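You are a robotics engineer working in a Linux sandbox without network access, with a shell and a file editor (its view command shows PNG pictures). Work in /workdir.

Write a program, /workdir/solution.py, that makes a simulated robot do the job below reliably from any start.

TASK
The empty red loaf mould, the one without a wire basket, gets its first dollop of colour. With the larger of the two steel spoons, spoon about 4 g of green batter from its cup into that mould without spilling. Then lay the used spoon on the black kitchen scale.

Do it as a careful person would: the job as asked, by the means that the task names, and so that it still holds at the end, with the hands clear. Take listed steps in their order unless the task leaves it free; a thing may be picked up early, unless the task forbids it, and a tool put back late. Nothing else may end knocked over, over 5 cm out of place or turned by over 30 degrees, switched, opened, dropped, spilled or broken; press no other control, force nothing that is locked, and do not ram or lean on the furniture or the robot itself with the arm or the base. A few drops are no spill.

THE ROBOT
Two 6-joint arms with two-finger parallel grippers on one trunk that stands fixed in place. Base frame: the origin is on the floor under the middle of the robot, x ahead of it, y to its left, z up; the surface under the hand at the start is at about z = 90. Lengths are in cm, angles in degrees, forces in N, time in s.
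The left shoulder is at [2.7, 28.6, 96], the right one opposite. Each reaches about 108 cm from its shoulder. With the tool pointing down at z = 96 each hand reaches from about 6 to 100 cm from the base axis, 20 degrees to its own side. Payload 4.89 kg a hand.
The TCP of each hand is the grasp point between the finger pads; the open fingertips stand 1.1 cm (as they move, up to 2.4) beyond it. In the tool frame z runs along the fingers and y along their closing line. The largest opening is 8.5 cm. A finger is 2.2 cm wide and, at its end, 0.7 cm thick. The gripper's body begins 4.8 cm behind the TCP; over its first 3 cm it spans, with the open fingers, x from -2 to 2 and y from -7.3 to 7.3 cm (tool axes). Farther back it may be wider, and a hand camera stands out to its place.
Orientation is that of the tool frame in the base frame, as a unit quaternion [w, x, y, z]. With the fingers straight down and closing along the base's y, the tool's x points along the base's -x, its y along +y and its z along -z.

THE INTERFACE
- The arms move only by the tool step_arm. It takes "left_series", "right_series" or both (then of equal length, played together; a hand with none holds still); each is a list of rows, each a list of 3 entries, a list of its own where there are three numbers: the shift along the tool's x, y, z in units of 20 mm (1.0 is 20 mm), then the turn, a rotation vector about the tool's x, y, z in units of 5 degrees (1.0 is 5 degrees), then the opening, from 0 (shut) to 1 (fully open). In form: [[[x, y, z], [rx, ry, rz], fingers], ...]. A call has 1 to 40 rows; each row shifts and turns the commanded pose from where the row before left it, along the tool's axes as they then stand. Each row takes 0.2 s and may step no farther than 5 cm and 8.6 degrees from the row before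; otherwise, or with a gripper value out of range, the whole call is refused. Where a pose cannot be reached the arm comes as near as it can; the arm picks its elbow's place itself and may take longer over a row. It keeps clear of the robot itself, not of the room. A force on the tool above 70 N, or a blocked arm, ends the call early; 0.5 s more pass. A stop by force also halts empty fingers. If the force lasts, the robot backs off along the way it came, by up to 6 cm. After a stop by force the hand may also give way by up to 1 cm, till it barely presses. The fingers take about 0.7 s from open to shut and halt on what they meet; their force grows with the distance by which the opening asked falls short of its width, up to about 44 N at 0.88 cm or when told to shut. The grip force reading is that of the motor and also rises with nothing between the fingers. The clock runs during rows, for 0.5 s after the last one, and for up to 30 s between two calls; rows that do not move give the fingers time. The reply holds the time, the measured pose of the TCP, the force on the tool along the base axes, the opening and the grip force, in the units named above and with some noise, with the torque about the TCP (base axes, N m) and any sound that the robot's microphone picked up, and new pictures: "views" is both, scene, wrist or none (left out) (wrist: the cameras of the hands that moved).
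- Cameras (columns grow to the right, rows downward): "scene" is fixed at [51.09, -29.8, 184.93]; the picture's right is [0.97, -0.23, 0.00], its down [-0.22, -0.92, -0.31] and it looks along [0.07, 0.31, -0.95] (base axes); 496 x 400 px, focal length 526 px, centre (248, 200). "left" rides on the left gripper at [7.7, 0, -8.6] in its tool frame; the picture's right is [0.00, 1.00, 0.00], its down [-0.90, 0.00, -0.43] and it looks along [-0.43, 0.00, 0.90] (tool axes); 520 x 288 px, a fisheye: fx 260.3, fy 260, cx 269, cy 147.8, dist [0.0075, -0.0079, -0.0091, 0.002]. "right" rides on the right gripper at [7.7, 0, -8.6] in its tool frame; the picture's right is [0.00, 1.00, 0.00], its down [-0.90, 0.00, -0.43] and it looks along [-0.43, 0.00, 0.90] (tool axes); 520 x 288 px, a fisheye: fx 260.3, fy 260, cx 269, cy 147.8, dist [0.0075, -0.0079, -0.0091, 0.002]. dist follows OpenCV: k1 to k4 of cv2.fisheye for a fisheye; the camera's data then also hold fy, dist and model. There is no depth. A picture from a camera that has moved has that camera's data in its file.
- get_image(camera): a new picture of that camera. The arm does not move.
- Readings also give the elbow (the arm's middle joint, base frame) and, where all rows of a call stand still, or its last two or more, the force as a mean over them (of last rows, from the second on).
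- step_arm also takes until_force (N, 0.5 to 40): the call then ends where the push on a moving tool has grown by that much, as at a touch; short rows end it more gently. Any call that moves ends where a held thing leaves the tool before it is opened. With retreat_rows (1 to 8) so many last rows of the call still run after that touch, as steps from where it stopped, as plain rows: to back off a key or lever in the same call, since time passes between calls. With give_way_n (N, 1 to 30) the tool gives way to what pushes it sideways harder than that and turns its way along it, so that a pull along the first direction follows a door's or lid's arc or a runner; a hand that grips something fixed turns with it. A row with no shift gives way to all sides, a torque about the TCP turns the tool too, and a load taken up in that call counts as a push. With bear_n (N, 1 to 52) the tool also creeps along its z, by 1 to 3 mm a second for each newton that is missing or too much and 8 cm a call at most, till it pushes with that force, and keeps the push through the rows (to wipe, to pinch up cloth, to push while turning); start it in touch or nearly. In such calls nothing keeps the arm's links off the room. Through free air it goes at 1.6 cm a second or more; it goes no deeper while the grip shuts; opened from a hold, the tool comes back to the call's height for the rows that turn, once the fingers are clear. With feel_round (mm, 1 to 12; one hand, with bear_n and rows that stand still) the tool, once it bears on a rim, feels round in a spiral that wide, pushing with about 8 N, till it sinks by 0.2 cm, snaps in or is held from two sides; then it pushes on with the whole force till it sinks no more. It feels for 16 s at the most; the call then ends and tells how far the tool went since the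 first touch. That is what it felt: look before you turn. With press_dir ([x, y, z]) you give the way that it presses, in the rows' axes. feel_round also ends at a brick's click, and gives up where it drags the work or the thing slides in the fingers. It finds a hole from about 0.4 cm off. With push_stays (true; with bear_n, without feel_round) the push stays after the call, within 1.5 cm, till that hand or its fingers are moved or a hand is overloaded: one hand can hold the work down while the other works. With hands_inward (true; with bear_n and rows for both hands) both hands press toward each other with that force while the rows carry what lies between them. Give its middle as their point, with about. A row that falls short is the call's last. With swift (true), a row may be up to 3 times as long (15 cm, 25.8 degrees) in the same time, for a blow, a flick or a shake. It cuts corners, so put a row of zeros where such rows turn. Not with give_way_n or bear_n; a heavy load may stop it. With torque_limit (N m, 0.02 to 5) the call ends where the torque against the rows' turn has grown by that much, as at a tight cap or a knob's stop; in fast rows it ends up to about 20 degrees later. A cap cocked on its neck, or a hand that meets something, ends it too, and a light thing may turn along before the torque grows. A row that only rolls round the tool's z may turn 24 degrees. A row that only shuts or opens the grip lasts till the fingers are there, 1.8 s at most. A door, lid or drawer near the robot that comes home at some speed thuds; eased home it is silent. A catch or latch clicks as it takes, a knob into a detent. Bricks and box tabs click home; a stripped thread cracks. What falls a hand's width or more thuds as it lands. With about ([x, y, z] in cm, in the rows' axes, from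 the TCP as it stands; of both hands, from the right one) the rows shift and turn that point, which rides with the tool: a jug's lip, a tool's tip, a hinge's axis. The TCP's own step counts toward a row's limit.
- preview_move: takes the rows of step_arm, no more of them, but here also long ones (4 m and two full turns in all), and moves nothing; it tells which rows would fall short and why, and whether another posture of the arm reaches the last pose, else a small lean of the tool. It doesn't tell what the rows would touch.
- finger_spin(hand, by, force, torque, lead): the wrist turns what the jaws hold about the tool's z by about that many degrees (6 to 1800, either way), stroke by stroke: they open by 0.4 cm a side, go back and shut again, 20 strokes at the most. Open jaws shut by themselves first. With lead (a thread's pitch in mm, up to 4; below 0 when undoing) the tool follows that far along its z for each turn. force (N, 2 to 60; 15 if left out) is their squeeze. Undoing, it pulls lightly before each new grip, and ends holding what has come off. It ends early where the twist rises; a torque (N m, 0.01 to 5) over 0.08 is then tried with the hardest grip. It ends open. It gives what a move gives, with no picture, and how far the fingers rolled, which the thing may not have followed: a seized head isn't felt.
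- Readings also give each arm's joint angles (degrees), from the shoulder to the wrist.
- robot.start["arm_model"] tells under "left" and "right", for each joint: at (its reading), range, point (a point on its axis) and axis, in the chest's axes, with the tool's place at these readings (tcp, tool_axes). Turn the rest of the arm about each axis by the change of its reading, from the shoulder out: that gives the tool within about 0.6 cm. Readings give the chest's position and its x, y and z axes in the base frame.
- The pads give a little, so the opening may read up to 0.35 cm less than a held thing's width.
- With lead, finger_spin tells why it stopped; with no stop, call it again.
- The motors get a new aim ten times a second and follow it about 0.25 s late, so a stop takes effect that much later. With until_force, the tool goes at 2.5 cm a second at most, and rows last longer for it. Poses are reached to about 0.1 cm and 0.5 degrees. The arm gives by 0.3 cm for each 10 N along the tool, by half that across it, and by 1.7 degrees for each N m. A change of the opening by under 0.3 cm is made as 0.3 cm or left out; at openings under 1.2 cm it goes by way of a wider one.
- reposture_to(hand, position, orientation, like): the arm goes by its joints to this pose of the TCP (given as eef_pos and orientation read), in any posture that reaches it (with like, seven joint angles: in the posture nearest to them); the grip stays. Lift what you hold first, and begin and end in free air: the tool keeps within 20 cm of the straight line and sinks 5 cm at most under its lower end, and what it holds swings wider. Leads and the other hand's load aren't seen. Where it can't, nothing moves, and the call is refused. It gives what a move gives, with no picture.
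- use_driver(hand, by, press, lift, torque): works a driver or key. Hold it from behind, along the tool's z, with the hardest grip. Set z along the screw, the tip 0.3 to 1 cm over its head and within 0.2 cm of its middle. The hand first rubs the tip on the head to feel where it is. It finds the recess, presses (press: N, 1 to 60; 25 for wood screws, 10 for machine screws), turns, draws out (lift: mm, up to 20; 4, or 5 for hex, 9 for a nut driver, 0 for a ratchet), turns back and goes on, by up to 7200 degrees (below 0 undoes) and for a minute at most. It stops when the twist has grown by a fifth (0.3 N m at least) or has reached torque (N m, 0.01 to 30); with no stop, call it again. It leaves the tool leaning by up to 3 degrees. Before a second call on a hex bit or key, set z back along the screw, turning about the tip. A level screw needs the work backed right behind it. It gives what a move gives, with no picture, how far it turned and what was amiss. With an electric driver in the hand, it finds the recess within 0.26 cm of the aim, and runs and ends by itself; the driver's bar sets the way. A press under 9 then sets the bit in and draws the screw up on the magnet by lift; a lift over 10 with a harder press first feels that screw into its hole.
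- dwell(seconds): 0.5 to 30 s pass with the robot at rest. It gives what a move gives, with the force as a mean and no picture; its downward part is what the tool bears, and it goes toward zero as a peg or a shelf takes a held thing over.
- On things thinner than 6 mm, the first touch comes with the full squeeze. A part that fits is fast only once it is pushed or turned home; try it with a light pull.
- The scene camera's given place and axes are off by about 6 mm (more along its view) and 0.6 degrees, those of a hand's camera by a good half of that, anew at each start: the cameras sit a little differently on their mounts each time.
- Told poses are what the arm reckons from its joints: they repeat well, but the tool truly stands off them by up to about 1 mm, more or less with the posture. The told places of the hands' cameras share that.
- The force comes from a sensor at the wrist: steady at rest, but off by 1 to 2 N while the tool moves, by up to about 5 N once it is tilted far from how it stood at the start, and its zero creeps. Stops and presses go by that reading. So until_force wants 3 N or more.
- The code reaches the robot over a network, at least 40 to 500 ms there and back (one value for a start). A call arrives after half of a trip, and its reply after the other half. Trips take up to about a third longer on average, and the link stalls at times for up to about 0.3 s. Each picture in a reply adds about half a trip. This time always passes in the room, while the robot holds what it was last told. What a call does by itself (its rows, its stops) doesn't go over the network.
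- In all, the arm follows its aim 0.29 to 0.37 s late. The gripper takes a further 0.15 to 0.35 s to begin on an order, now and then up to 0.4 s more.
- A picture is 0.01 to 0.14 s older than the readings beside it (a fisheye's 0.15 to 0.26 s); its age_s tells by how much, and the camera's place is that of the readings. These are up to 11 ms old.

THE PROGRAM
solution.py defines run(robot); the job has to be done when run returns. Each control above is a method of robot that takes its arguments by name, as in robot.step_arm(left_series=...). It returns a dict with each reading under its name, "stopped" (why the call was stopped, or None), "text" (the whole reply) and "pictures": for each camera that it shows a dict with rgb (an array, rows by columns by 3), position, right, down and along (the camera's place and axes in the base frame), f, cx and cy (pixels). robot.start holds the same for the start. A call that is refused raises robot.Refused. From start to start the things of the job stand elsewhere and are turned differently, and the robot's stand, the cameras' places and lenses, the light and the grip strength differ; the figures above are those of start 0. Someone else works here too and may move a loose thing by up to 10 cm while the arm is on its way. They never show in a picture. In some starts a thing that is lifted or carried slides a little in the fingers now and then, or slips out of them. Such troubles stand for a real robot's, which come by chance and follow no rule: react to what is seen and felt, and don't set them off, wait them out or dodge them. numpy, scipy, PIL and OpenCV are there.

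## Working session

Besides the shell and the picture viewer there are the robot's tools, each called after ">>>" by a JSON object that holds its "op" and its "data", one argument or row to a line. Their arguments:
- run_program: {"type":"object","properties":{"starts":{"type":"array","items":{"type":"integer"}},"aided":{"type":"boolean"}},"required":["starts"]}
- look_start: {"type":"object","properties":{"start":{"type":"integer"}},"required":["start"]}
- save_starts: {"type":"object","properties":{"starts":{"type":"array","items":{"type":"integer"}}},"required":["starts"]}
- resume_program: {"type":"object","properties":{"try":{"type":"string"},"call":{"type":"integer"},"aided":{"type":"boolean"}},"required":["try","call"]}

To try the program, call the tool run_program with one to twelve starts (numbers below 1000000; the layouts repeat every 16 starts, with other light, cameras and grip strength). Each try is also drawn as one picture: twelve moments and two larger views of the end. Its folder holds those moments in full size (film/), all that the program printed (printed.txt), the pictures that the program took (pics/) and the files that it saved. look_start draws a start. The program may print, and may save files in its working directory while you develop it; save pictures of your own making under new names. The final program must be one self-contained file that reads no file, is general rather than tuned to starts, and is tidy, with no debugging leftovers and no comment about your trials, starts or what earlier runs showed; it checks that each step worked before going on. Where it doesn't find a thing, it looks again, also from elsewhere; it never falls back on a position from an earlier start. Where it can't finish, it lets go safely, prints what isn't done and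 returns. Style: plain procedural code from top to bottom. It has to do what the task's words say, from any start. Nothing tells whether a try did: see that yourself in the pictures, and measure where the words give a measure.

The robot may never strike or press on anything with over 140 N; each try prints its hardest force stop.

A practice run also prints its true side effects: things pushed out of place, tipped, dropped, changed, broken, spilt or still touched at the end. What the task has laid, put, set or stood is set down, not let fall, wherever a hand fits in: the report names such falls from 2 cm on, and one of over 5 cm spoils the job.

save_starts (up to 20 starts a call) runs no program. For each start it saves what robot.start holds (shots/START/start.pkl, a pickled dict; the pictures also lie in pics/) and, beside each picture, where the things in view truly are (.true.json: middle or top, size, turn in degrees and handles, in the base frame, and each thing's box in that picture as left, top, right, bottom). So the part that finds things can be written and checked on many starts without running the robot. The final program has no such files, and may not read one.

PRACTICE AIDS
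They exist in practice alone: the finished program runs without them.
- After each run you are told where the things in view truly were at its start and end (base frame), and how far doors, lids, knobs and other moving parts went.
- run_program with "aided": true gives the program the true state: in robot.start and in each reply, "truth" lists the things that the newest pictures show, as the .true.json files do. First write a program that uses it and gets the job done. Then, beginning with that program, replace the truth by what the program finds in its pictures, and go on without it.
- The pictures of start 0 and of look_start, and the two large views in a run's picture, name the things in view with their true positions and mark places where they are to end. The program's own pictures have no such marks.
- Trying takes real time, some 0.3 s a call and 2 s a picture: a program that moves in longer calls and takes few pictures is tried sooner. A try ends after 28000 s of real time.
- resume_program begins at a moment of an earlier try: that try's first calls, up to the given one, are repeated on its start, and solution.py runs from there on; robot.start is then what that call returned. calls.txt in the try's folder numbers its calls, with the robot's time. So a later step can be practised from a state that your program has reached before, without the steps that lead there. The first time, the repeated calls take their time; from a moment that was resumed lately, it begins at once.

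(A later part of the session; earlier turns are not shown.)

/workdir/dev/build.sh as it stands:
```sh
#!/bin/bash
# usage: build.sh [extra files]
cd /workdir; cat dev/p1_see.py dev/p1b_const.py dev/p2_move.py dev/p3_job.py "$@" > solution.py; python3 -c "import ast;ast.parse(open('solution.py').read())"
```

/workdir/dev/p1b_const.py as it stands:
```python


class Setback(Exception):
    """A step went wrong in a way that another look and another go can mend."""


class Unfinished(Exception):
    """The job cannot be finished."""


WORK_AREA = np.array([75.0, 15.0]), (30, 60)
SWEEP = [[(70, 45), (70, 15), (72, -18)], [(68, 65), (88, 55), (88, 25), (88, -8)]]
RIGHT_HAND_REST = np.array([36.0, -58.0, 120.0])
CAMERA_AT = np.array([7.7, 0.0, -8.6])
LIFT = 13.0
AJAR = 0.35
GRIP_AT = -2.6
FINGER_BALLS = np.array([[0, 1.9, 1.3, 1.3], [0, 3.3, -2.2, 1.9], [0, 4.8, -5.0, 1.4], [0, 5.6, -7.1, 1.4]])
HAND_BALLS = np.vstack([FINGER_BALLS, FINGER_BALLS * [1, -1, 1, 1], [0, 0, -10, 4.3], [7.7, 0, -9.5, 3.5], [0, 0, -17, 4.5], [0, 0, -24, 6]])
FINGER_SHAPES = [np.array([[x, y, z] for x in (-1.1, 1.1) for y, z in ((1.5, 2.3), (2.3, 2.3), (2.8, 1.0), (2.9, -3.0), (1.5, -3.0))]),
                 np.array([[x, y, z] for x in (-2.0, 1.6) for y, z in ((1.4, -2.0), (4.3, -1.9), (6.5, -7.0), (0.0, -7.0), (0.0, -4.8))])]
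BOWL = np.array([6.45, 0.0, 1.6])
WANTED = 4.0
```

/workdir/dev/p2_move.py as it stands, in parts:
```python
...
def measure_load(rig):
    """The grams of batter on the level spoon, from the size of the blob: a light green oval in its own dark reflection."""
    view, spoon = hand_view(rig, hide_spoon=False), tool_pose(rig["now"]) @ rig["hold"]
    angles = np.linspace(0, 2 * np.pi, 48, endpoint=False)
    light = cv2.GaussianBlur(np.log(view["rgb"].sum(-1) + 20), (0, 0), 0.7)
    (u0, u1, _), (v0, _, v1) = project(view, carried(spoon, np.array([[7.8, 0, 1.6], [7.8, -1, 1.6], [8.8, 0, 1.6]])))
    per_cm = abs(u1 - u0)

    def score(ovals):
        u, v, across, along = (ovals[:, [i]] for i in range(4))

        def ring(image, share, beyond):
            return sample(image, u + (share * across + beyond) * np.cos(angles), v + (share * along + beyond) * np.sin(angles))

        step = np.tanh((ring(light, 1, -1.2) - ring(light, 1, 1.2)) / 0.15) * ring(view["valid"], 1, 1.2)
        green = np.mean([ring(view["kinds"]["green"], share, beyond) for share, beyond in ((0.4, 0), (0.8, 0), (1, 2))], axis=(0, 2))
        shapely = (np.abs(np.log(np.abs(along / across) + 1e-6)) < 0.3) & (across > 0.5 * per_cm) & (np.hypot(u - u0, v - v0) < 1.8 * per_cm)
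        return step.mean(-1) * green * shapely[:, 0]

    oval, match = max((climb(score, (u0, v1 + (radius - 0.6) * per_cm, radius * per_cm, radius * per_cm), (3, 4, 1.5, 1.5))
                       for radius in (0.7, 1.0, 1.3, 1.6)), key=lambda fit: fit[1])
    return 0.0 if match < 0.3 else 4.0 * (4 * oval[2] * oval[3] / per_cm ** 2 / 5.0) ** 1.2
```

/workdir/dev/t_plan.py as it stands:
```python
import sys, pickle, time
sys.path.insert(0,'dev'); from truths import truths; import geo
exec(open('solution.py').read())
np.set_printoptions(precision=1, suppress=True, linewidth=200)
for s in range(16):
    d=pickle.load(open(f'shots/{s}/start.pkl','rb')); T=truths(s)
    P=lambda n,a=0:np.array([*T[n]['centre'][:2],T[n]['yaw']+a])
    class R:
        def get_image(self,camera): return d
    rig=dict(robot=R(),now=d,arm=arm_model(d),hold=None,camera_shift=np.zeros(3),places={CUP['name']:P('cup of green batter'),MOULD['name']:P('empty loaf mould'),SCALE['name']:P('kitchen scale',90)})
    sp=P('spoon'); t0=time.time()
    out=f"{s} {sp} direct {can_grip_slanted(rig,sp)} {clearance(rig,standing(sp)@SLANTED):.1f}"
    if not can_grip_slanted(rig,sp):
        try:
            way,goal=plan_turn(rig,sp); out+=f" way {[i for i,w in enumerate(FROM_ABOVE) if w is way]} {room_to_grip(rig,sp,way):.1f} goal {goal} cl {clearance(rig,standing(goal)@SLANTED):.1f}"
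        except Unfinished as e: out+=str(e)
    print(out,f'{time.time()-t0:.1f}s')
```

View /workdir/v/a.png

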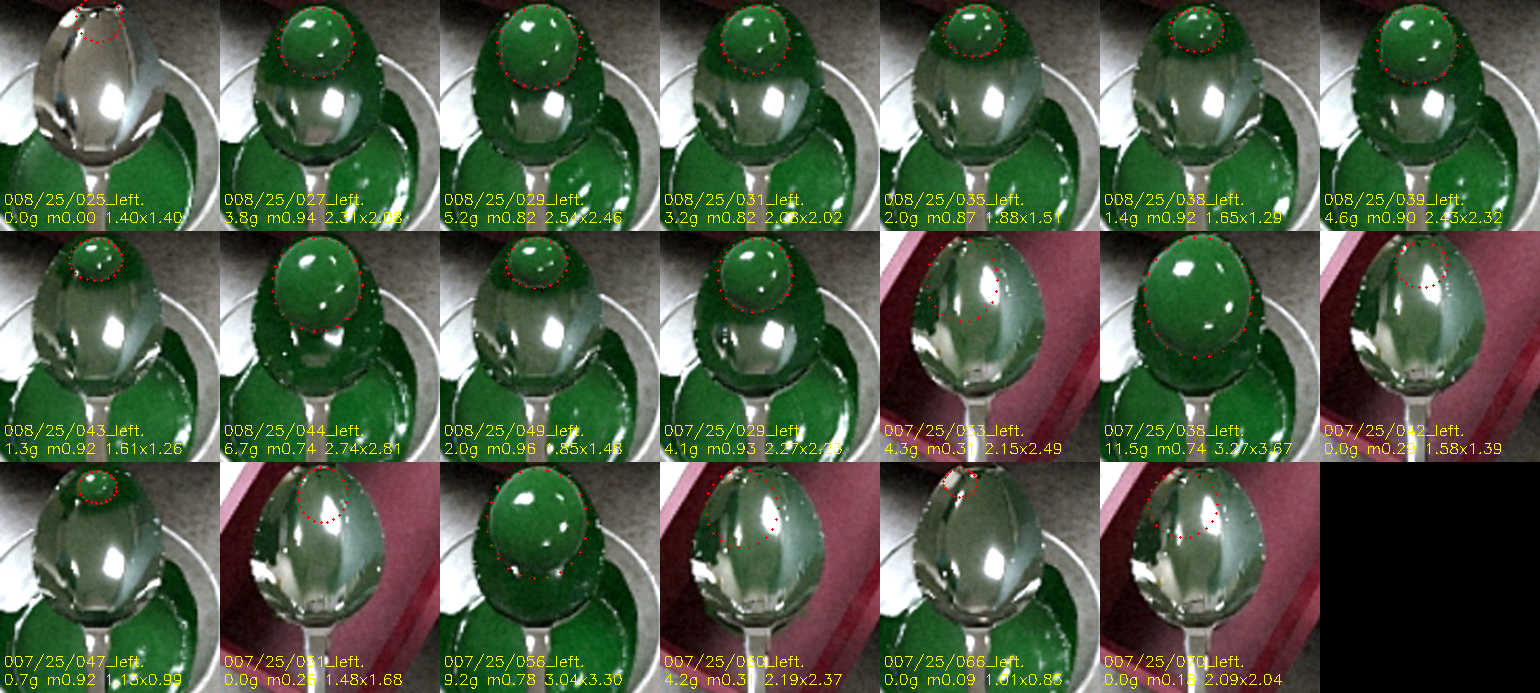

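```bash
cd /workdir; sed -i 's/return 0.0 if match < 0.3 else/return 0.0 if match < 0.45 else/' dev/p2_move.py; dev/build.sh; cp solution.py /tmp/base.py; python3 dev/t_plan.py | cut -c1-120; dev/build.sh dev/dbg.py
```

```text
0 [58.9 10.6 74. ] direct False 2.6 way [0] 8.7 goal [ 68.9  28.6 -45. ] cl 11.6 0.4s
1 [ 78.7  62.1 -85. ] direct False 19.5 way [0] 20.8 goal [ 78.7  62.1 -30. ] cl 12.6 0.5s
2 [61.  44.5 16. ] direct False -100.0 way [1] 20.8 goal [ 65.   38.5 -45. ] cl 13.1 0.5s
3 [ 79.5  56.4 -36. ] direct True 12.8 0.0s
4 [ 80.8  50.6 131. ] direct False 16.5 way [0] 20.8 goal [ 80.8  50.6 -30. ] cl 11.5 0.5s
5 [63.6 46.  42. ] direct False 9.7 way [0] 18.4 goal [ 69.6  46.  -45. ] cl 13.8 0.5s
6 [74.3 46.2 14. ] direct False -100.0 way [1] 20.8 goal [ 76.3  46.2 -45. ] cl 13.3 0.4s
7 [90.7 48.2 31. ] direct False 9.2 way [2] 20.3 goal [ 90.7  48.2 -30. ] cl 10.9 0.6s
8 [94.1 46.2 22. ] direct False 9.0 way [9] 16.2 goal [ 94.1  46.2 -30. ] cl 10.7 0.7s
9 [ 69.1  53.1 -42. ] direct True 14.3 0.0s
10 [  77.1   56.3 -177. ] direct False -100.0 way [0] 20.8 goal [ 77.1  56.3 -30. ] cl 12.2 0.5s
11 [59.3 22.3 88. ] direct False -0.4 way [5] 4.4 goal [ 73.3  34.3 -30. ] cl 10.4 0.4s
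12 [72.2 35.8 55. ] direct False 4.7 way [0] 14.2 goal [ 72.2  35.8 -45. ] cl 12.3 0.5s
13 [ 72.   46.1 -38. ] direct True 12.6 0.0s
14 [ 62.6  52.8 127. ] direct False 18.7 way [0] 20.8 goal [ 70.6  48.8 -45. ] cl 14.0 0.5s
15 [65.5 34.7 40. ] direct False 10.4 way [0] 19.1 goal [ 71.5  34.7 -45. ] cl 12.2 0.5s
```

>>> {"op": "run_program", "data": {
  "starts": [16,18,21,24,27,29],
  "aided": true
}}

```text
start 16: the program ran to its end; ended at 177 s after 52 calls; force stops 0; side effects: none; picture: runs/012_start16/film.png
truly, at the start (base frame, cm): spoon middle [58.9, 10.6, 90.9], turned 74.0 degrees; cup of green batter middle [60.5, -10.1, 95.0], turned 85.0 degrees; empty loaf mould middle [78.4, -0.5, 94.7], turned -98.0 degrees; kitchen scale pan top [71.8, -27.0, 91.8], turned -90.0 degrees; kitchen scale tare button middle [61.4, -32.5, 91.9], slid to -0.0 (shut 0.0, open 0.2); kitchen scale middle [70.0, -27.0, 90.9], turned -90.0 degrees; empty mixing cup middle [87.0, -52.5, 95.0], turned -90.0 degrees; swirl stick middle [93.0, -42.5, 90.3], turned 1.0 degrees
truly, at the end (base frame, cm): spoon middle [72.0, -26.9, 92.7], turned -50.0 degrees; cup of green batter middle [60.5, -10.1, 95.0], turned 86.0 degrees; empty loaf mould middle [78.4, -0.5, 94.7], turned -98.0 degrees; kitchen scale pan top [71.8, -27.0, 91.8], turned -90.0 degrees; kitchen scale middle [70.0, -27.0, 90.9], turned -90.0 degrees; kitchen scale tare button middle [61.4, -32.5, 91.9], slid to -0.0 (shut 0.0, open 0.2); teal spatula spoon middle [93.0, -37.5, 90.4], turned 6.0 degrees; swirl stick middle [93.0, -42.5, 90.3], turned 1.0 degrees; empty mixing cup middle [87.0, -52.5, 95.0], turned -90.0 degrees; teaspoon middle [107.0, -21.5, 90.7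], turned -10.0 degrees; wire basket middle [101.4, 5.2, 95.7], turned -79.0 degrees; rainbow soap loaf middle [101.5, 4.9, 95.2]; lid middle [113.0, -31.0, 100.8], turned -100.0 degrees
truly, parts that move: kitchen scale tare button slides from 0 (shut) to 2 (open) mm: -0 at the start, -0 to -0 on the way, -0 at the end
Setback: the spoon is no longer where it was seen
load 4.17; load 0.00;

start 18: the program ran to its end; ended at 161 s after 48 calls; force stops 0; side effects: dessert spoon is still touched; picture: runs/012_start18/film.png
truly, at the start (base frame, cm): spoon middle [61.0, 44.5, 90.9], turned 16.0 degrees; cup of green batter middle [65.8, 7.6, 95.0], turned -41.0 degrees; empty loaf mould middle [84.1, -1.3, 94.7], turned 93.0 degrees; kitchen scale pan top [71.8, -32.0, 91.8], turned -90.0 degrees; kitchen scale tare button middle [61.4, -37.5, 91.9], slid to -0.0 (shut 0.0, open 0.2); kitchen scale middle [70.0, -32.0, 90.9], turned -90.0 degrees; pink spatula spoon middle [86.2, 25.8, 90.4], turned -47.0 degrees
truly, at the end (base frame, cm): spoon middle [62.5, 15.4, 107.4], turned -22.0 degrees; cup of green batter middle [65.7, 7.9, 95.0], turned -41.0 degrees; empty loaf mould middle [84.1, -1.3, 94.7], turned 93.0 degrees; kitchen scale pan top [71.8, -32.0, 91.8], turned -90.0 degrees; pink spatula spoon middle [86.2, 25.8, 90.4], turned -47.0 degrees; kitchen scale tare button middle [61.4, -37.5, 91.9], slid to -0.0 (shut 0.0, open 0.2)
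truly, parts that move: kitchen scale tare button slides from 0 (shut) to 2 (open) mm: -0 at the start, -0 to -0 on the way, -0 at the end; top left drawer unit drawer slides from 0 (shut) to 475 (open) mm: 0 at the start, 0 to 0 on the way, 0 at the end
Setback: the spoon is no longer where it was seen
load 0.00; load 0.00; Setback: a pose is out of reach
Setback: a pose is out of reach
Setback: a pose is out of reach
Setback: a pose is out of reach
Setback: a pose is out of reach
Setback: a pose is out of reach
Setback: a pose is out of reach

start 21: the program ran to its end; ended at 195 s after 63 calls; force stops 0; side effects: none; picture: runs/012_start21/film.png
truly, at the start (base frame, cm): spoon middle [63.6, 46.0, 90.9], turned 42.0 degrees; cup of green batter middle [63.3, 18.0, 95.0], turned -171.0 degrees; empty loaf mould middle [85.0, 5.0, 94.7], turned -90.0 degrees; kitchen scale pan top [76.8, -27.0, 91.8], turned -90.0 degrees; kitchen scale tare button middle [66.4, -32.5, 91.9], slid to -0.0 (shut 0.0, open 0.2); kitchen scale middle [75.0, -27.0, 90.9], turned -90.0 degrees
truly, at the end (base frame, cm): spoon middle [77.0, -27.4, 92.7], turned -55.0 degrees; cup of green batter middle [63.3, 18.0, 95.0], turned -171.0 degrees; empty loaf mould middle [85.0, 5.0, 94.7], turned -90.0 degrees; kitchen scale pan top [76.8, -27.0, 91.8], turned -90.0 degrees; kitchen scale middle [75.0, -27.0, 90.9], turned -90.0 degrees; kitchen scale tare button middle [66.4, -32.5, 91.9], slid to -0.0 (shut 0.0, open 0.2); teal spatula spoon middle [98.0, -37.5, 90.4], turned 6.0 degrees; swirl stick middle [98.0, -42.5, 90.3], turned 1.0 degrees; empty mixing cup middle [92.0, -52.5, 95.0], turned -90.0 degrees; teaspoon middle [112.0, -21.5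, 90.7], turned -10.0 degrees; wire basket middle [106.4, 5.2, 95.7], turned -79.0 degrees; rainbow soap loaf middle [106.5, 4.9, 95.2]; loaf mould middle [106.5, 5.0, 95.3], turned -79.0 degrees; bottle of patchouli oil middle [118.0, -31.0, 95.6], turned -100.0 degrees
truly, parts that move: kitchen scale tare button slides from 0 (shut) to 2 (open) mm: -0 at the start, -0 to -0 on the way, -0 at the end; key of the stick blender slides from 0 (shut) to 3 (open) mm: -0 at the start, -0 to -0 on the way, -0 at the end; top left drawer unit drawer slides from 0 (shut) to 475 (open) mm: 0 at the start, 0 to 0 on the way, 0 at the end
Setback: the spoon is no longer where it was seen
load 1.40; load 8.75; load 3.34; load 0.00;

start 24: the program ran to its end; ended at 247 s after 90 calls; force stops 0; side effects: none; picture: runs/012_start24/film.png
truly, at the start (base frame, cm): spoon middle [94.1, 46.2, 90.9], turned 22.0 degrees; cup of green batter middle [65.6, 8.0, 95.0], turned 17.0 degrees; empty loaf mould middle [85.0, 5.0, 94.7], turned -90.0 degrees; kitchen scale pan top [76.8, -27.0, 91.8], turned -90.0 degrees; kitchen scale tare button middle [66.4, -32.5, 91.9], slid to -0.0 (shut 0.0, open 0.2); kitchen scale middle [75.0, -27.0, 90.9], turned -90.0 degrees
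truly, at the end (base frame, cm): spoon middle [77.9, -26.8, 92.7], turned -80.0 degrees; cup of green batter middle [65.2, 8.5, 95.0], turned 18.0 degrees; empty loaf mould middle [85.0, 5.0, 94.7], turned -90.0 degrees; kitchen scale pan top [76.8, -27.0, 91.8], turned -90.0 degrees; kitchen scale middle [75.0, -27.0, 90.9], turned -90.0 degrees; kitchen scale tare button middle [66.4, -32.5, 91.9], slid to -0.0 (shut 0.0, open 0.2); teal spatula spoon middle [98.0, -37.5, 90.4], turned 6.0 degrees; swirl stick middle [98.0, -42.5, 90.3], turned 1.0 degrees; empty mixing cup middle [92.0, -52.5, 95.0], turned -90.0 degrees; teaspoon middle [112.0, -21.5, 90.7], turned -10.0 degrees; lid middle [118.0, -31.0, 100.8], turned -100.0 degrees; wire basket middle [106.4, 5.2, 95.7], turned -79.0 degrees; rainbow soap loaf middle [106.5, 5.0, 95.2]; loaf mould middle [106.5, 5.0, 95.3], turned -79.0 degrees; bottle of patchouli oil middle [118.0, -31.0, 95.6], turned -100.0 degrees
truly, parts that move: kitchen scale tare button slides from 0 (shut) to 2 (open) mm: -0 at the start, -0 to -0 on the way, -0 at the end; key of the stick blender slides from 0 (shut) to 3 (open) mm: -0 at the start, -0 to -0 on the way, -0 at the end; dial turns from 0 (shut) to 355 (open) degrees: 0 at the start, 0 to 0 on the way, 0 at the end; top left drawer unit drawer slides from 0 (shut) to 475 (open) mm: 0 at the start, 0 to 0 on the way, 0 at the end; second left drawer unit drawer slides from 0 (shut) to 475 (open) mm: 0 at the start, 0 to 0 on the way, 0 at the end
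Setback: the spoon has slipped out of the fingers
Setback: the spoon has slipped out of the fingers
Setback: the spoon has slipped out of the fingers
load 2.75; load 5.42; load 5.36; load 2.92; load 4.80; load 0.00;

start 27: the program ran to its end; ended at 227 s after 64 calls; force stops 0; side effects: none; picture: runs/012_start27/film.png
truly, at the start (base frame, cm): spoon middle [59.3, 22.3, 90.9], turned 88.0 degrees; cup of green batter middle [69.6, 15.5, 95.0], turned 94.0 degrees; empty loaf mould middle [82.5, 2.4, 94.7], turned 95.0 degrees; kitchen scale pan top [76.8, -27.0, 91.8], turned -90.0 degrees; kitchen scale tare button middle [66.4, -32.5, 91.9], slid to -0.0 (shut 0.0, open 0.2); pink spatula spoon middle [91.2, 30.8, 90.4], turned -47.0 degrees; kitchen scale middle [75.0, -27.0, 90.9], turned -90.0 degrees
truly, at the end (base frame, cm): spoon middle [77.2, -27.2, 92.7], turned -50.0 degrees; cup of green batter middle [69.7, 15.4, 95.0], turned 95.0 degrees; empty loaf mould middle [82.5, 2.4, 94.7], turned 95.0 degrees; kitchen scale pan top [76.8, -27.0, 91.8], turned -90.0 degrees; kitchen scale middle [75.0, -27.0, 90.9], turned -90.0 degrees; kitchen scale tare button middle [66.4, -32.5, 91.9], slid to -0.0 (shut 0.0, open 0.2); teal spatula spoon middle [98.0, -37.5, 90.4], turned 6.0 degrees; swirl stick middle [98.0, -42.5, 90.3], turned 1.0 degrees; empty mixing cup middle [92.0, -52.5, 95.0], turned -90.0 degrees; teaspoon middle [112.0, -21.5, 90.7], turned -10.0 degrees; lid middle [118.0, -31.0, 100.8], turned -100.0 degrees; wire basket middle [106.4, 5.2, 95.7], turned -79.0 degrees; rainbow soap loaf middle [106.5, 5.0, 95.2]
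truly, parts that move: kitchen scale tare button slides from 0 (shut) to 2 (open) mm: -0 at the start, -0 to -0 on the way, -0 at the end; left bench cupboard door turns from 0 (shut) to 108 (open) degrees: 0 at the start, 0 to 0 on the way, 0 at the end
Setback: the spoon is no longer where it was seen
load 3.38; load 5.35; load 2.36; load 6.24; load 3.51; load 0.00;

start 29: the program ran to its end; ended at 140 s after 42 calls; force stops 0; side effects: none; picture: runs/012_start29/film.png
truly, at the start (base frame, cm): spoon middle [72.0, 46.1, 90.9], turned -38.0 degrees; cup of green batter middle [66.1, 12.1, 95.0], turned -167.0 degrees; empty loaf mould middle [90.0, 10.0, 94.7], turned -90.0 degrees; kitchen scale pan top [81.8, -22.0, 91.8], turned -90.0 degrees; kitchen scale tare button middle [71.4, -27.5, 91.9], slid to -0.0 (shut 0.0, open 0.2); kitchen scale middle [80.0, -22.0, 90.9], turned -90.0 degrees
truly, at the end (base frame, cm): spoon middle [81.9, -21.5, 92.7], turned -80.0 degrees; cup of green batter middle [65.6, 12.5, 95.0], turned -167.0 degrees; empty loaf mould middle [90.0, 10.0, 94.7], turned -90.0 degrees; kitchen scale pan top [81.8, -22.0, 91.8], turned -90.0 degrees; kitchen scale middle [80.0, -22.0, 90.9], turned -90.0 degrees; kitchen scale tare button middle [71.4, -27.5, 91.9], slid to -0.0 (shut 0.0, open 0.2); teal spatula spoon middle [103.0, -32.5, 90.4], turned 6.0 degrees; swirl stick middle [103.0, -37.5, 90.3], turned 1.0 degrees; empty mixing cup middle [97.0, -47.5, 95.0], turned -90.0 degrees; teaspoon middle [117.0, -16.5, 90.7], turned -10.0 degrees; lid middle [123.0, -26.0, 100.8], turned -100.0 degrees; bottle of patchouli oil middle [123.0, -26.0, 95.6], turned -100.0 degrees; wire basket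 middle [111.4, 10.2, 95.7], turned -79.0 degrees
truly, parts that move: kitchen scale tare button slides from 0 (shut) to 2 (open) mm: -0 at the start, -0 to -0 on the way, -0 at the end; top left drawer unit drawer slides from 0 (shut) to 475 (open) mm: 0 at the start, 0 to 0 on the way, 0 at the end
load 2.24; load 5.68; load 5.39; load 2.89; load 3.23; load 0.00;
```

```bash
cd /workdir; ls dev runs; cat dev/build.sh; cat dev/p1_see.py
```

```text
dev:
build.sh
crop.py
dbg.py
e1.py
e2.py
e3.py
e4.py
e5.py
e6.py
e7.py
geo.py
k1.py
lib.py
mont.py
mosaic.py
p1_see.py
p1b_const.py
p2_move.py
p3_job.py
see.py
t_fing.py
t_hold.py
t_load0.py
t_plan.py
t_scene.py
t_tmpl.py
t_tune.py
truths.py
v_dump.py
v_false.py
v_sp.py
x1.py

runs:
002_start0
003_start13
004_start3
005_start25
006_start25
007_start25
008_start25
011_start0
011_start11
011_start14
011_start2
011_start5
011_start8
012_start16
012_start18
012_start21
012_start24
012_start27
012_start29
#!/bin/bash
# usage: build.sh [extra files]
cd /workdir; cat dev/p1_see.py dev/p1b_const.py dev/p2_move.py dev/p3_job.py "$@" > solution.py; python3 -c "import ast;ast.parse(open('solution.py').read())"
"""Spoons about 4 g of green batter into the empty loaf mould, then lays the spoon on the kitchen scale.

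Lengths are in cm and angles in degrees. A pose is a 4 x 4 matrix; a place is (x, y, yaw) on the counter.
"""
import cv2
import numpy as np
from scipy import fft
from scipy.spatial.transform import Rotation

COUNTER = 90.0


# ---------------------------------------------------------------- geometry

def frame(position=(0, 0, 0), yaw=0.0, pitch=0.0, roll=0.0):
    """A pose, or a stack of them; positive pitch dips the x axis."""
    angles = np.stack(np.broadcast_arrays(yaw, pitch, roll), -1)
    pose = np.zeros(np.broadcast_shapes(np.shape(position)[:-1], angles.shape[:-1]) + (4, 4))
    pose[..., :3, :3] = Rotation.from_euler("ZYX", angles, degrees=True).as_matrix()
    pose[..., :3, 3], pose[..., 3, 3] = position, 1
    return pose


def standing(place, floor=COUNTER):
    """The pose of a thing that stands at a place, or a stack of them."""
    place = np.asarray(place, float)
    return frame(place * [1, 1, 0] + [0, 0, floor], place[..., 2])


def carried(pose, points):
    """Points given in a pose's own axes, in the base frame."""
    return points @ pose[..., :3, :3].swapaxes(-1, -2) + pose[..., None, :3, 3]


def outline(corners, spacing):
    """Evenly spaced points along a polyline, and a second set a little farther along it."""
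    corners = np.asarray(corners, float)
    steps = np.diff(corners, axis=0)
    ends = np.r_[0, np.cumsum(np.linalg.norm(steps, axis=1))]
    at = np.arange(spacing / 2, ends[-1], spacing)
    piece = np.searchsorted(ends, at) - 1
    tangents = steps[piece] / np.diff(ends)[piece, None]
    points = corners[piece] + tangents * (at - ends[piece])[:, None]
    return np.stack([points, points + 0.1 * tangents])


def both_sides(corners, spacing):
    half = outline(corners, spacing)
    return np.concatenate([half, half * [1, -1, 1]], axis=1)


def half_oval(length, width, z, x=0.0, taper=0.0):
    angle = np.linspace(0, np.pi, 25)
    return np.column_stack([x + length / 2 * np.cos(angle), width / 2 * np.sin(angle) * (1 - taper * np.cos(angle)), np.full(25, z)])


def box_edges(length, width, z, corner):
    a, b = length / 2, width / 2
    ends = [outline([[x, corner - b, z], [x, b - corner, z]], 0.4) for x in (-a, a)]
    return [both_sides([[corner - a, b, z], [a - corner, b, z]], 0.6), np.concatenate(ends, axis=1)]


def patch(length, width, z, x=0.0):
    xs, ys = np.meshgrid(np.linspace(-0.5, 0.5, 13) * length + x, np.linspace(-0.5, 0.5, 5) * width)
    return np.column_stack([xs.ravel(), ys.ravel(), np.full(xs.size, z)])


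# ---------------------------------------------------------------- what the things look like
# Each has its edges, in parts that must all match, and areas that must show a certain kind of surface.

SPOON_BOWL = both_sides(half_oval(5.9, 3.8, 1.6, x=6.47, taper=0.14)[:-2], 0.25)
SPOON_HANDLE = both_sides([[-9.4, 0, 0.3], [-9.3, 0.35, 0.3], [-8.9, 0.56, 0.25], [-6.5, 0.57, 0.2], [-5, 0.52, 0.4],
                           [-3, 0.44, 0.75], [0, 0.3, 1.35], [2, 0.24, 1.7], [3, 0.27, 1.65]], 0.3)
SPOON_INSIDE = both_sides(half_oval(4.8, 2.9, 1.5, x=6.47), 0.3)[0]
SPOON_HALO = both_sides([[-11, 0, 0], [-10.5, 1.8, 0], [2, 1.8, 0], [4.5, 3.4, 0], [9, 3.2, 0], [11.2, 1.2, 0], [11.2, 0, 0]], 0.6)[0]

SPOON = dict(name="large spoon", top=1.2, yaws=range(0, 360, 4), least=0.22, edges=[SPOON_BOWL, SPOON_HANDLE],
             areas=[("steel", patch(17, 0.4, 1.2)), ("glinting", SPOON_INSIDE), ("counter", SPOON_HALO),
                    ("counter", SPOON_HALO[np.abs(SPOON_HALO[:, 0]) > 9.5])])
CUP = dict(name="cup of green batter", top=10.0, yaws=[0], least=0.3, edges=[both_sides(half_oval(8.64, 8.64, 10.0), 0.3)],
           areas=[("batter", patch(5, 5, 7.5))])
MOULD = dict(name="empty mould", top=9.5, yaws=range(0, 180, 2), least=0.45, edges=box_edges(30.8, 10.4, 9.5, 0.2),
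             areas=[("red", patch(28, 8, 9.5))])
SCALE = dict(name="kitchen scale", top=1.8, yaws=range(0, 180, 2), least=0.3, edges=box_edges(22, 17, 1.6, 2.0),
             areas=[("black", patch(19, 14, 1.8))])

OPEN_PADS = np.concatenate([both_sides([[1.1, 4.97, 1], [1.1, 4.26, 1], [-1.1, 4.26, 1], [-1.1, 4.26, -2.6]], 0.15),
                            both_sides([[1.1, 4.44, 1], [1.1, 4.44, -2.6], [1.1, 4.97, -2.6], [1.1, 4.97, 1]], 0.15)], axis=1)


# ---------------------------------------------------------------- seeing

def ramp(value, zero, one):
    return np.clip((value - zero) / (one - zero), 0, 1)


def project(view, points):
    x, y, z = np.moveaxis((points - view["position"]) @ view["axes"], -1, 0)
    if "dist" in view:
        radius = np.hypot(x, y) + 1e-9
        angle = np.arctan2(radius, z)
        gain = angle * np.polyval([*view["dist"][::-1], 1], angle ** 2) / radius
    else:
        gain = 1 / np.maximum(z, 1e-3)
    return view["cx"] + view["f"] * gain * x, view["cy"] + view.get("fy", view["f"]) * gain * y


def sample(image, u, v):
    flat = [np.asarray(c, np.float32).reshape(-1, np.shape(c)[-1]) for c in (u, v)]
    return cv2.remap(np.asarray(image, np.float32), *flat, cv2.INTER_LINEAR).reshape(np.shape(u) + image.shape[2:])


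def edge_field(rgb, valid, faintest=3):
    """Per pixel the cosine and sine of twice the edge's direction, fading where the contrast is only grain."""
    smooth = cv2.GaussianBlur(np.sqrt(rgb + 4), (0, 0), 0.8)
    gx, gy = cv2.Sobel(smooth, cv2.CV_32F, 1, 0), cv2.Sobel(smooth, cv2.CV_32F, 0, 1)
    xx, yy, xy = (gx * gx).sum(-1), (gy * gy).sum(-1), (gx * gy).sum(-1)
    grain = faintest * np.median((xx + yy)[valid]) if valid.any() else 1.0
    return (np.dstack([yy - xx, -2 * xy]) * (valid / (xx + yy + grain + 1e-3))[..., None]).astype(np.float32)


def make_view(picture, hidden=None):
    """A picture with its colours balanced on the grey counter, its edges, and maps of the kinds of surface."""
    rgb = picture["rgb"].astype(np.float32)
    v, u = np.indices(rgb.shape[:2])
    valid = (np.minimum(u, u[:, ::-1]) > 1) & (np.minimum(v, v[::-1]) > 1)
    if "dist" in picture:
        valid &= np.hypot(u - picture["cx"], v - picture["cy"]) < 272
    if hidden is not None:
        valid &= ~hidden
    greys = rgb[valid & (rgb.min(-1) > 0.65 * rgb.max(-1)) & (rgb.min(-1) > 45) & (rgb.max(-1) < 240)]
    if len(greys) > 500:
        rgb = rgb * np.float32(128 / np.median(greys, axis=0))
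    field = edge_field(rgb, valid)
    r, g, b = np.moveaxis(rgb, -1, 0)
    green = ramp((g - np.maximum(r, b)) / (g + 12), 0.12, 0.27)
    red = ramp((r - g) / (r + 6), 0.15, 0.3) * (b > 0.8 * g - 3)
    grey = ramp(np.ptp(rgb, axis=-1) / (rgb.max(-1) + 20), 0.33, 0.2)
    black = ramp(rgb.max(-1), 96, 64) * (1 - red)
    plain = ramp(cv2.GaussianBlur(np.linalg.norm(field, axis=-1), (0, 0), 1.5), 0.7, 0.45)
    steel = np.maximum(grey, green)
    glinting = steel * ramp(cv2.GaussianBlur(np.linalg.norm(edge_field(rgb, valid, 30), axis=-1), (0, 0), 1.5), 0.08, 0.3)
    batter = cv2.dilate(green, np.ones((15, 15))) * np.maximum(green, ramp(g, 130, 170))
    kinds = dict(green=green, batter=batter, red=red, black=black, steel=steel, glinting=glinting, counter=plain * grey * ramp(g, 45, 70))
    return dict(picture, axes=np.column_stack([picture["right"], picture["down"], picture["along"]]), rgb=rgb, field=field,
                valid=valid.astype(np.float32), kinds={name: np.float32(kind * valid) for name, kind in kinds.items()})


def edge_match(view, edges, poses):
    """For each pose and each point of `edges`, how well the picture has an edge along it, and whether it is in sight."""
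    (u, v), (u2, v2) = (project(view, carried(poses, points)) for points in edges)
    angle = 2 * np.arctan2(v2 - v, u2 - u)
    field = sample(view["field"], u, v)
    return field[..., 0] * np.cos(angle) + field[..., 1] * np.sin(angle), sample(view["valid"], u, v)


def edge_score(view, edges, poses):
    """The mean match of the edges in sight."""
    match, seen = edge_match(view, edges, poses)
    return match.mean(-1) / np.maximum(seen.mean(-1), 0.3)


def outline_score(view, parts, poses):
    """High only where every quarter of every part matches; what is out of sight counts as middling."""
    quarters = []
    for part in parts:
        match, seen = edge_match(view, part, poses)
        quarters += [piece.mean(-1) for piece in np.array_split(match + 0.3 * (1 - seen), 4, axis=-1)]
    return np.exp(np.log(np.maximum(quarters, 0.04)).mean(0))


def area_share(view, kind, points, poses):
    u, v = project(view, carried(poses, points))
    return sample(view["kinds"][kind], u, v).mean(-1) / np.maximum(sample(view["valid"], u, v).mean(-1), 0.3)


def climb(score, start, spread, count=250):
    """The best-scoring parameters near `start` and their score, by ever narrower random search."""
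    random = np.random.default_rng(0)
    best, spread = np.array(start, float), np.array(spread, float)
    for _ in range(7):
        tries = np.vstack([best, best + spread * random.normal(size=(count, len(best)))])
        scores = score(tries)
        order = np.argsort(-scores)
        best, spread = tries[order[0]], 0.35 * spread + 0.5 * tries[order[:count // 15]].std(0)
    return best, scores[order[0]]


def refine(view, thing, guess, floor=COUNTER):
    """The place near `guess` where a thing matches the view best, and how well."""
    def score(places):
        poses = standing(places, floor)
        shares = [area_share(view, kind, points, poses) for kind, points in thing["areas"]]
        return outline_score(view, thing["edges"], poses) * np.prod(shares, axis=0)

    return climb(score, guess, [0.35, 0.35, 1.5 * (len(thing["yaws"]) > 1)])


def find(view, thing, centre, reach, floor=COUNTER):
    """The three best matches of a thing within `reach` (x, y) of `centre`, as (place, score), best first."""
    cell, size = 0.25, max(np.abs(part[0, :, :2]).max() for part in thing["edges"]) + 3
    xs, ys = (c + np.arange(-r - size, r + size, cell) for c, r in zip(centre, reach))
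    grid = np.dstack([*np.meshgrid(xs, ys), np.full((len(ys), len(xs)), floor + thing["top"])])
    u, v = project(view, grid)
    valid = cv2.erode(sample(view["valid"], u, v), np.ones((5, 5))) > 0.99
    shape = [fft.next_fast_len(n) for n in valid.shape]
    edges = fft.fft2(edge_field(sample(view["rgb"], u, v), valid).view(np.complex64)[..., 0], shape)
    kinds = {kind: fft.fft2(np.where(valid, sample(view["kinds"][kind], u, v), 0.5), shape) for kind, _ in thing["areas"]}

    def correlate(spectrum, points, weights):
        stencil = np.zeros(shape, np.complex64)
        np.add.at(stencil, tuple(np.round(points[:, 1::-1].T / cell).astype(int)), weights / len(points))
        return np.maximum(fft.ifft2(spectrum * np.conj(fft.fft2(stencil))).real[:len(ys), :len(xs)], 0.01)

    best, best_yaw = np.zeros(valid.shape), np.zeros(valid.shape)
    for yaw in thing["yaws"]:
        turn = frame(yaw=yaw)
        parts = [correlate(edges, p, ((q - p) @ [10, 10j, 0]) ** 2) for p, q in (carried(turn, part) for part in thing["edges"])]
        shares = [correlate(kinds[kind], carried(turn, points), 1.0) for kind, points in thing["areas"]]
        score = np.prod(parts, axis=0) ** (1 / len(parts)) * np.prod(shares, axis=0)
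        best, best_yaw = np.maximum(best, score), np.where(score > best, yaw, best_yaw)
    best[(np.abs(grid[..., :2] - centre[:2]) > reach).any(-1)] = 0
    found = []
    for _ in range(3):
        peak = np.unravel_index(best.argmax(), best.shape)
        found.append(refine(view, thing, [*grid[peak][:2], best_yaw[peak]], floor))
        best[np.linalg.norm(grid - grid[peak], axis=-1) < 3] = 0
    return sorted(found, key=lambda match: -match[1])
```

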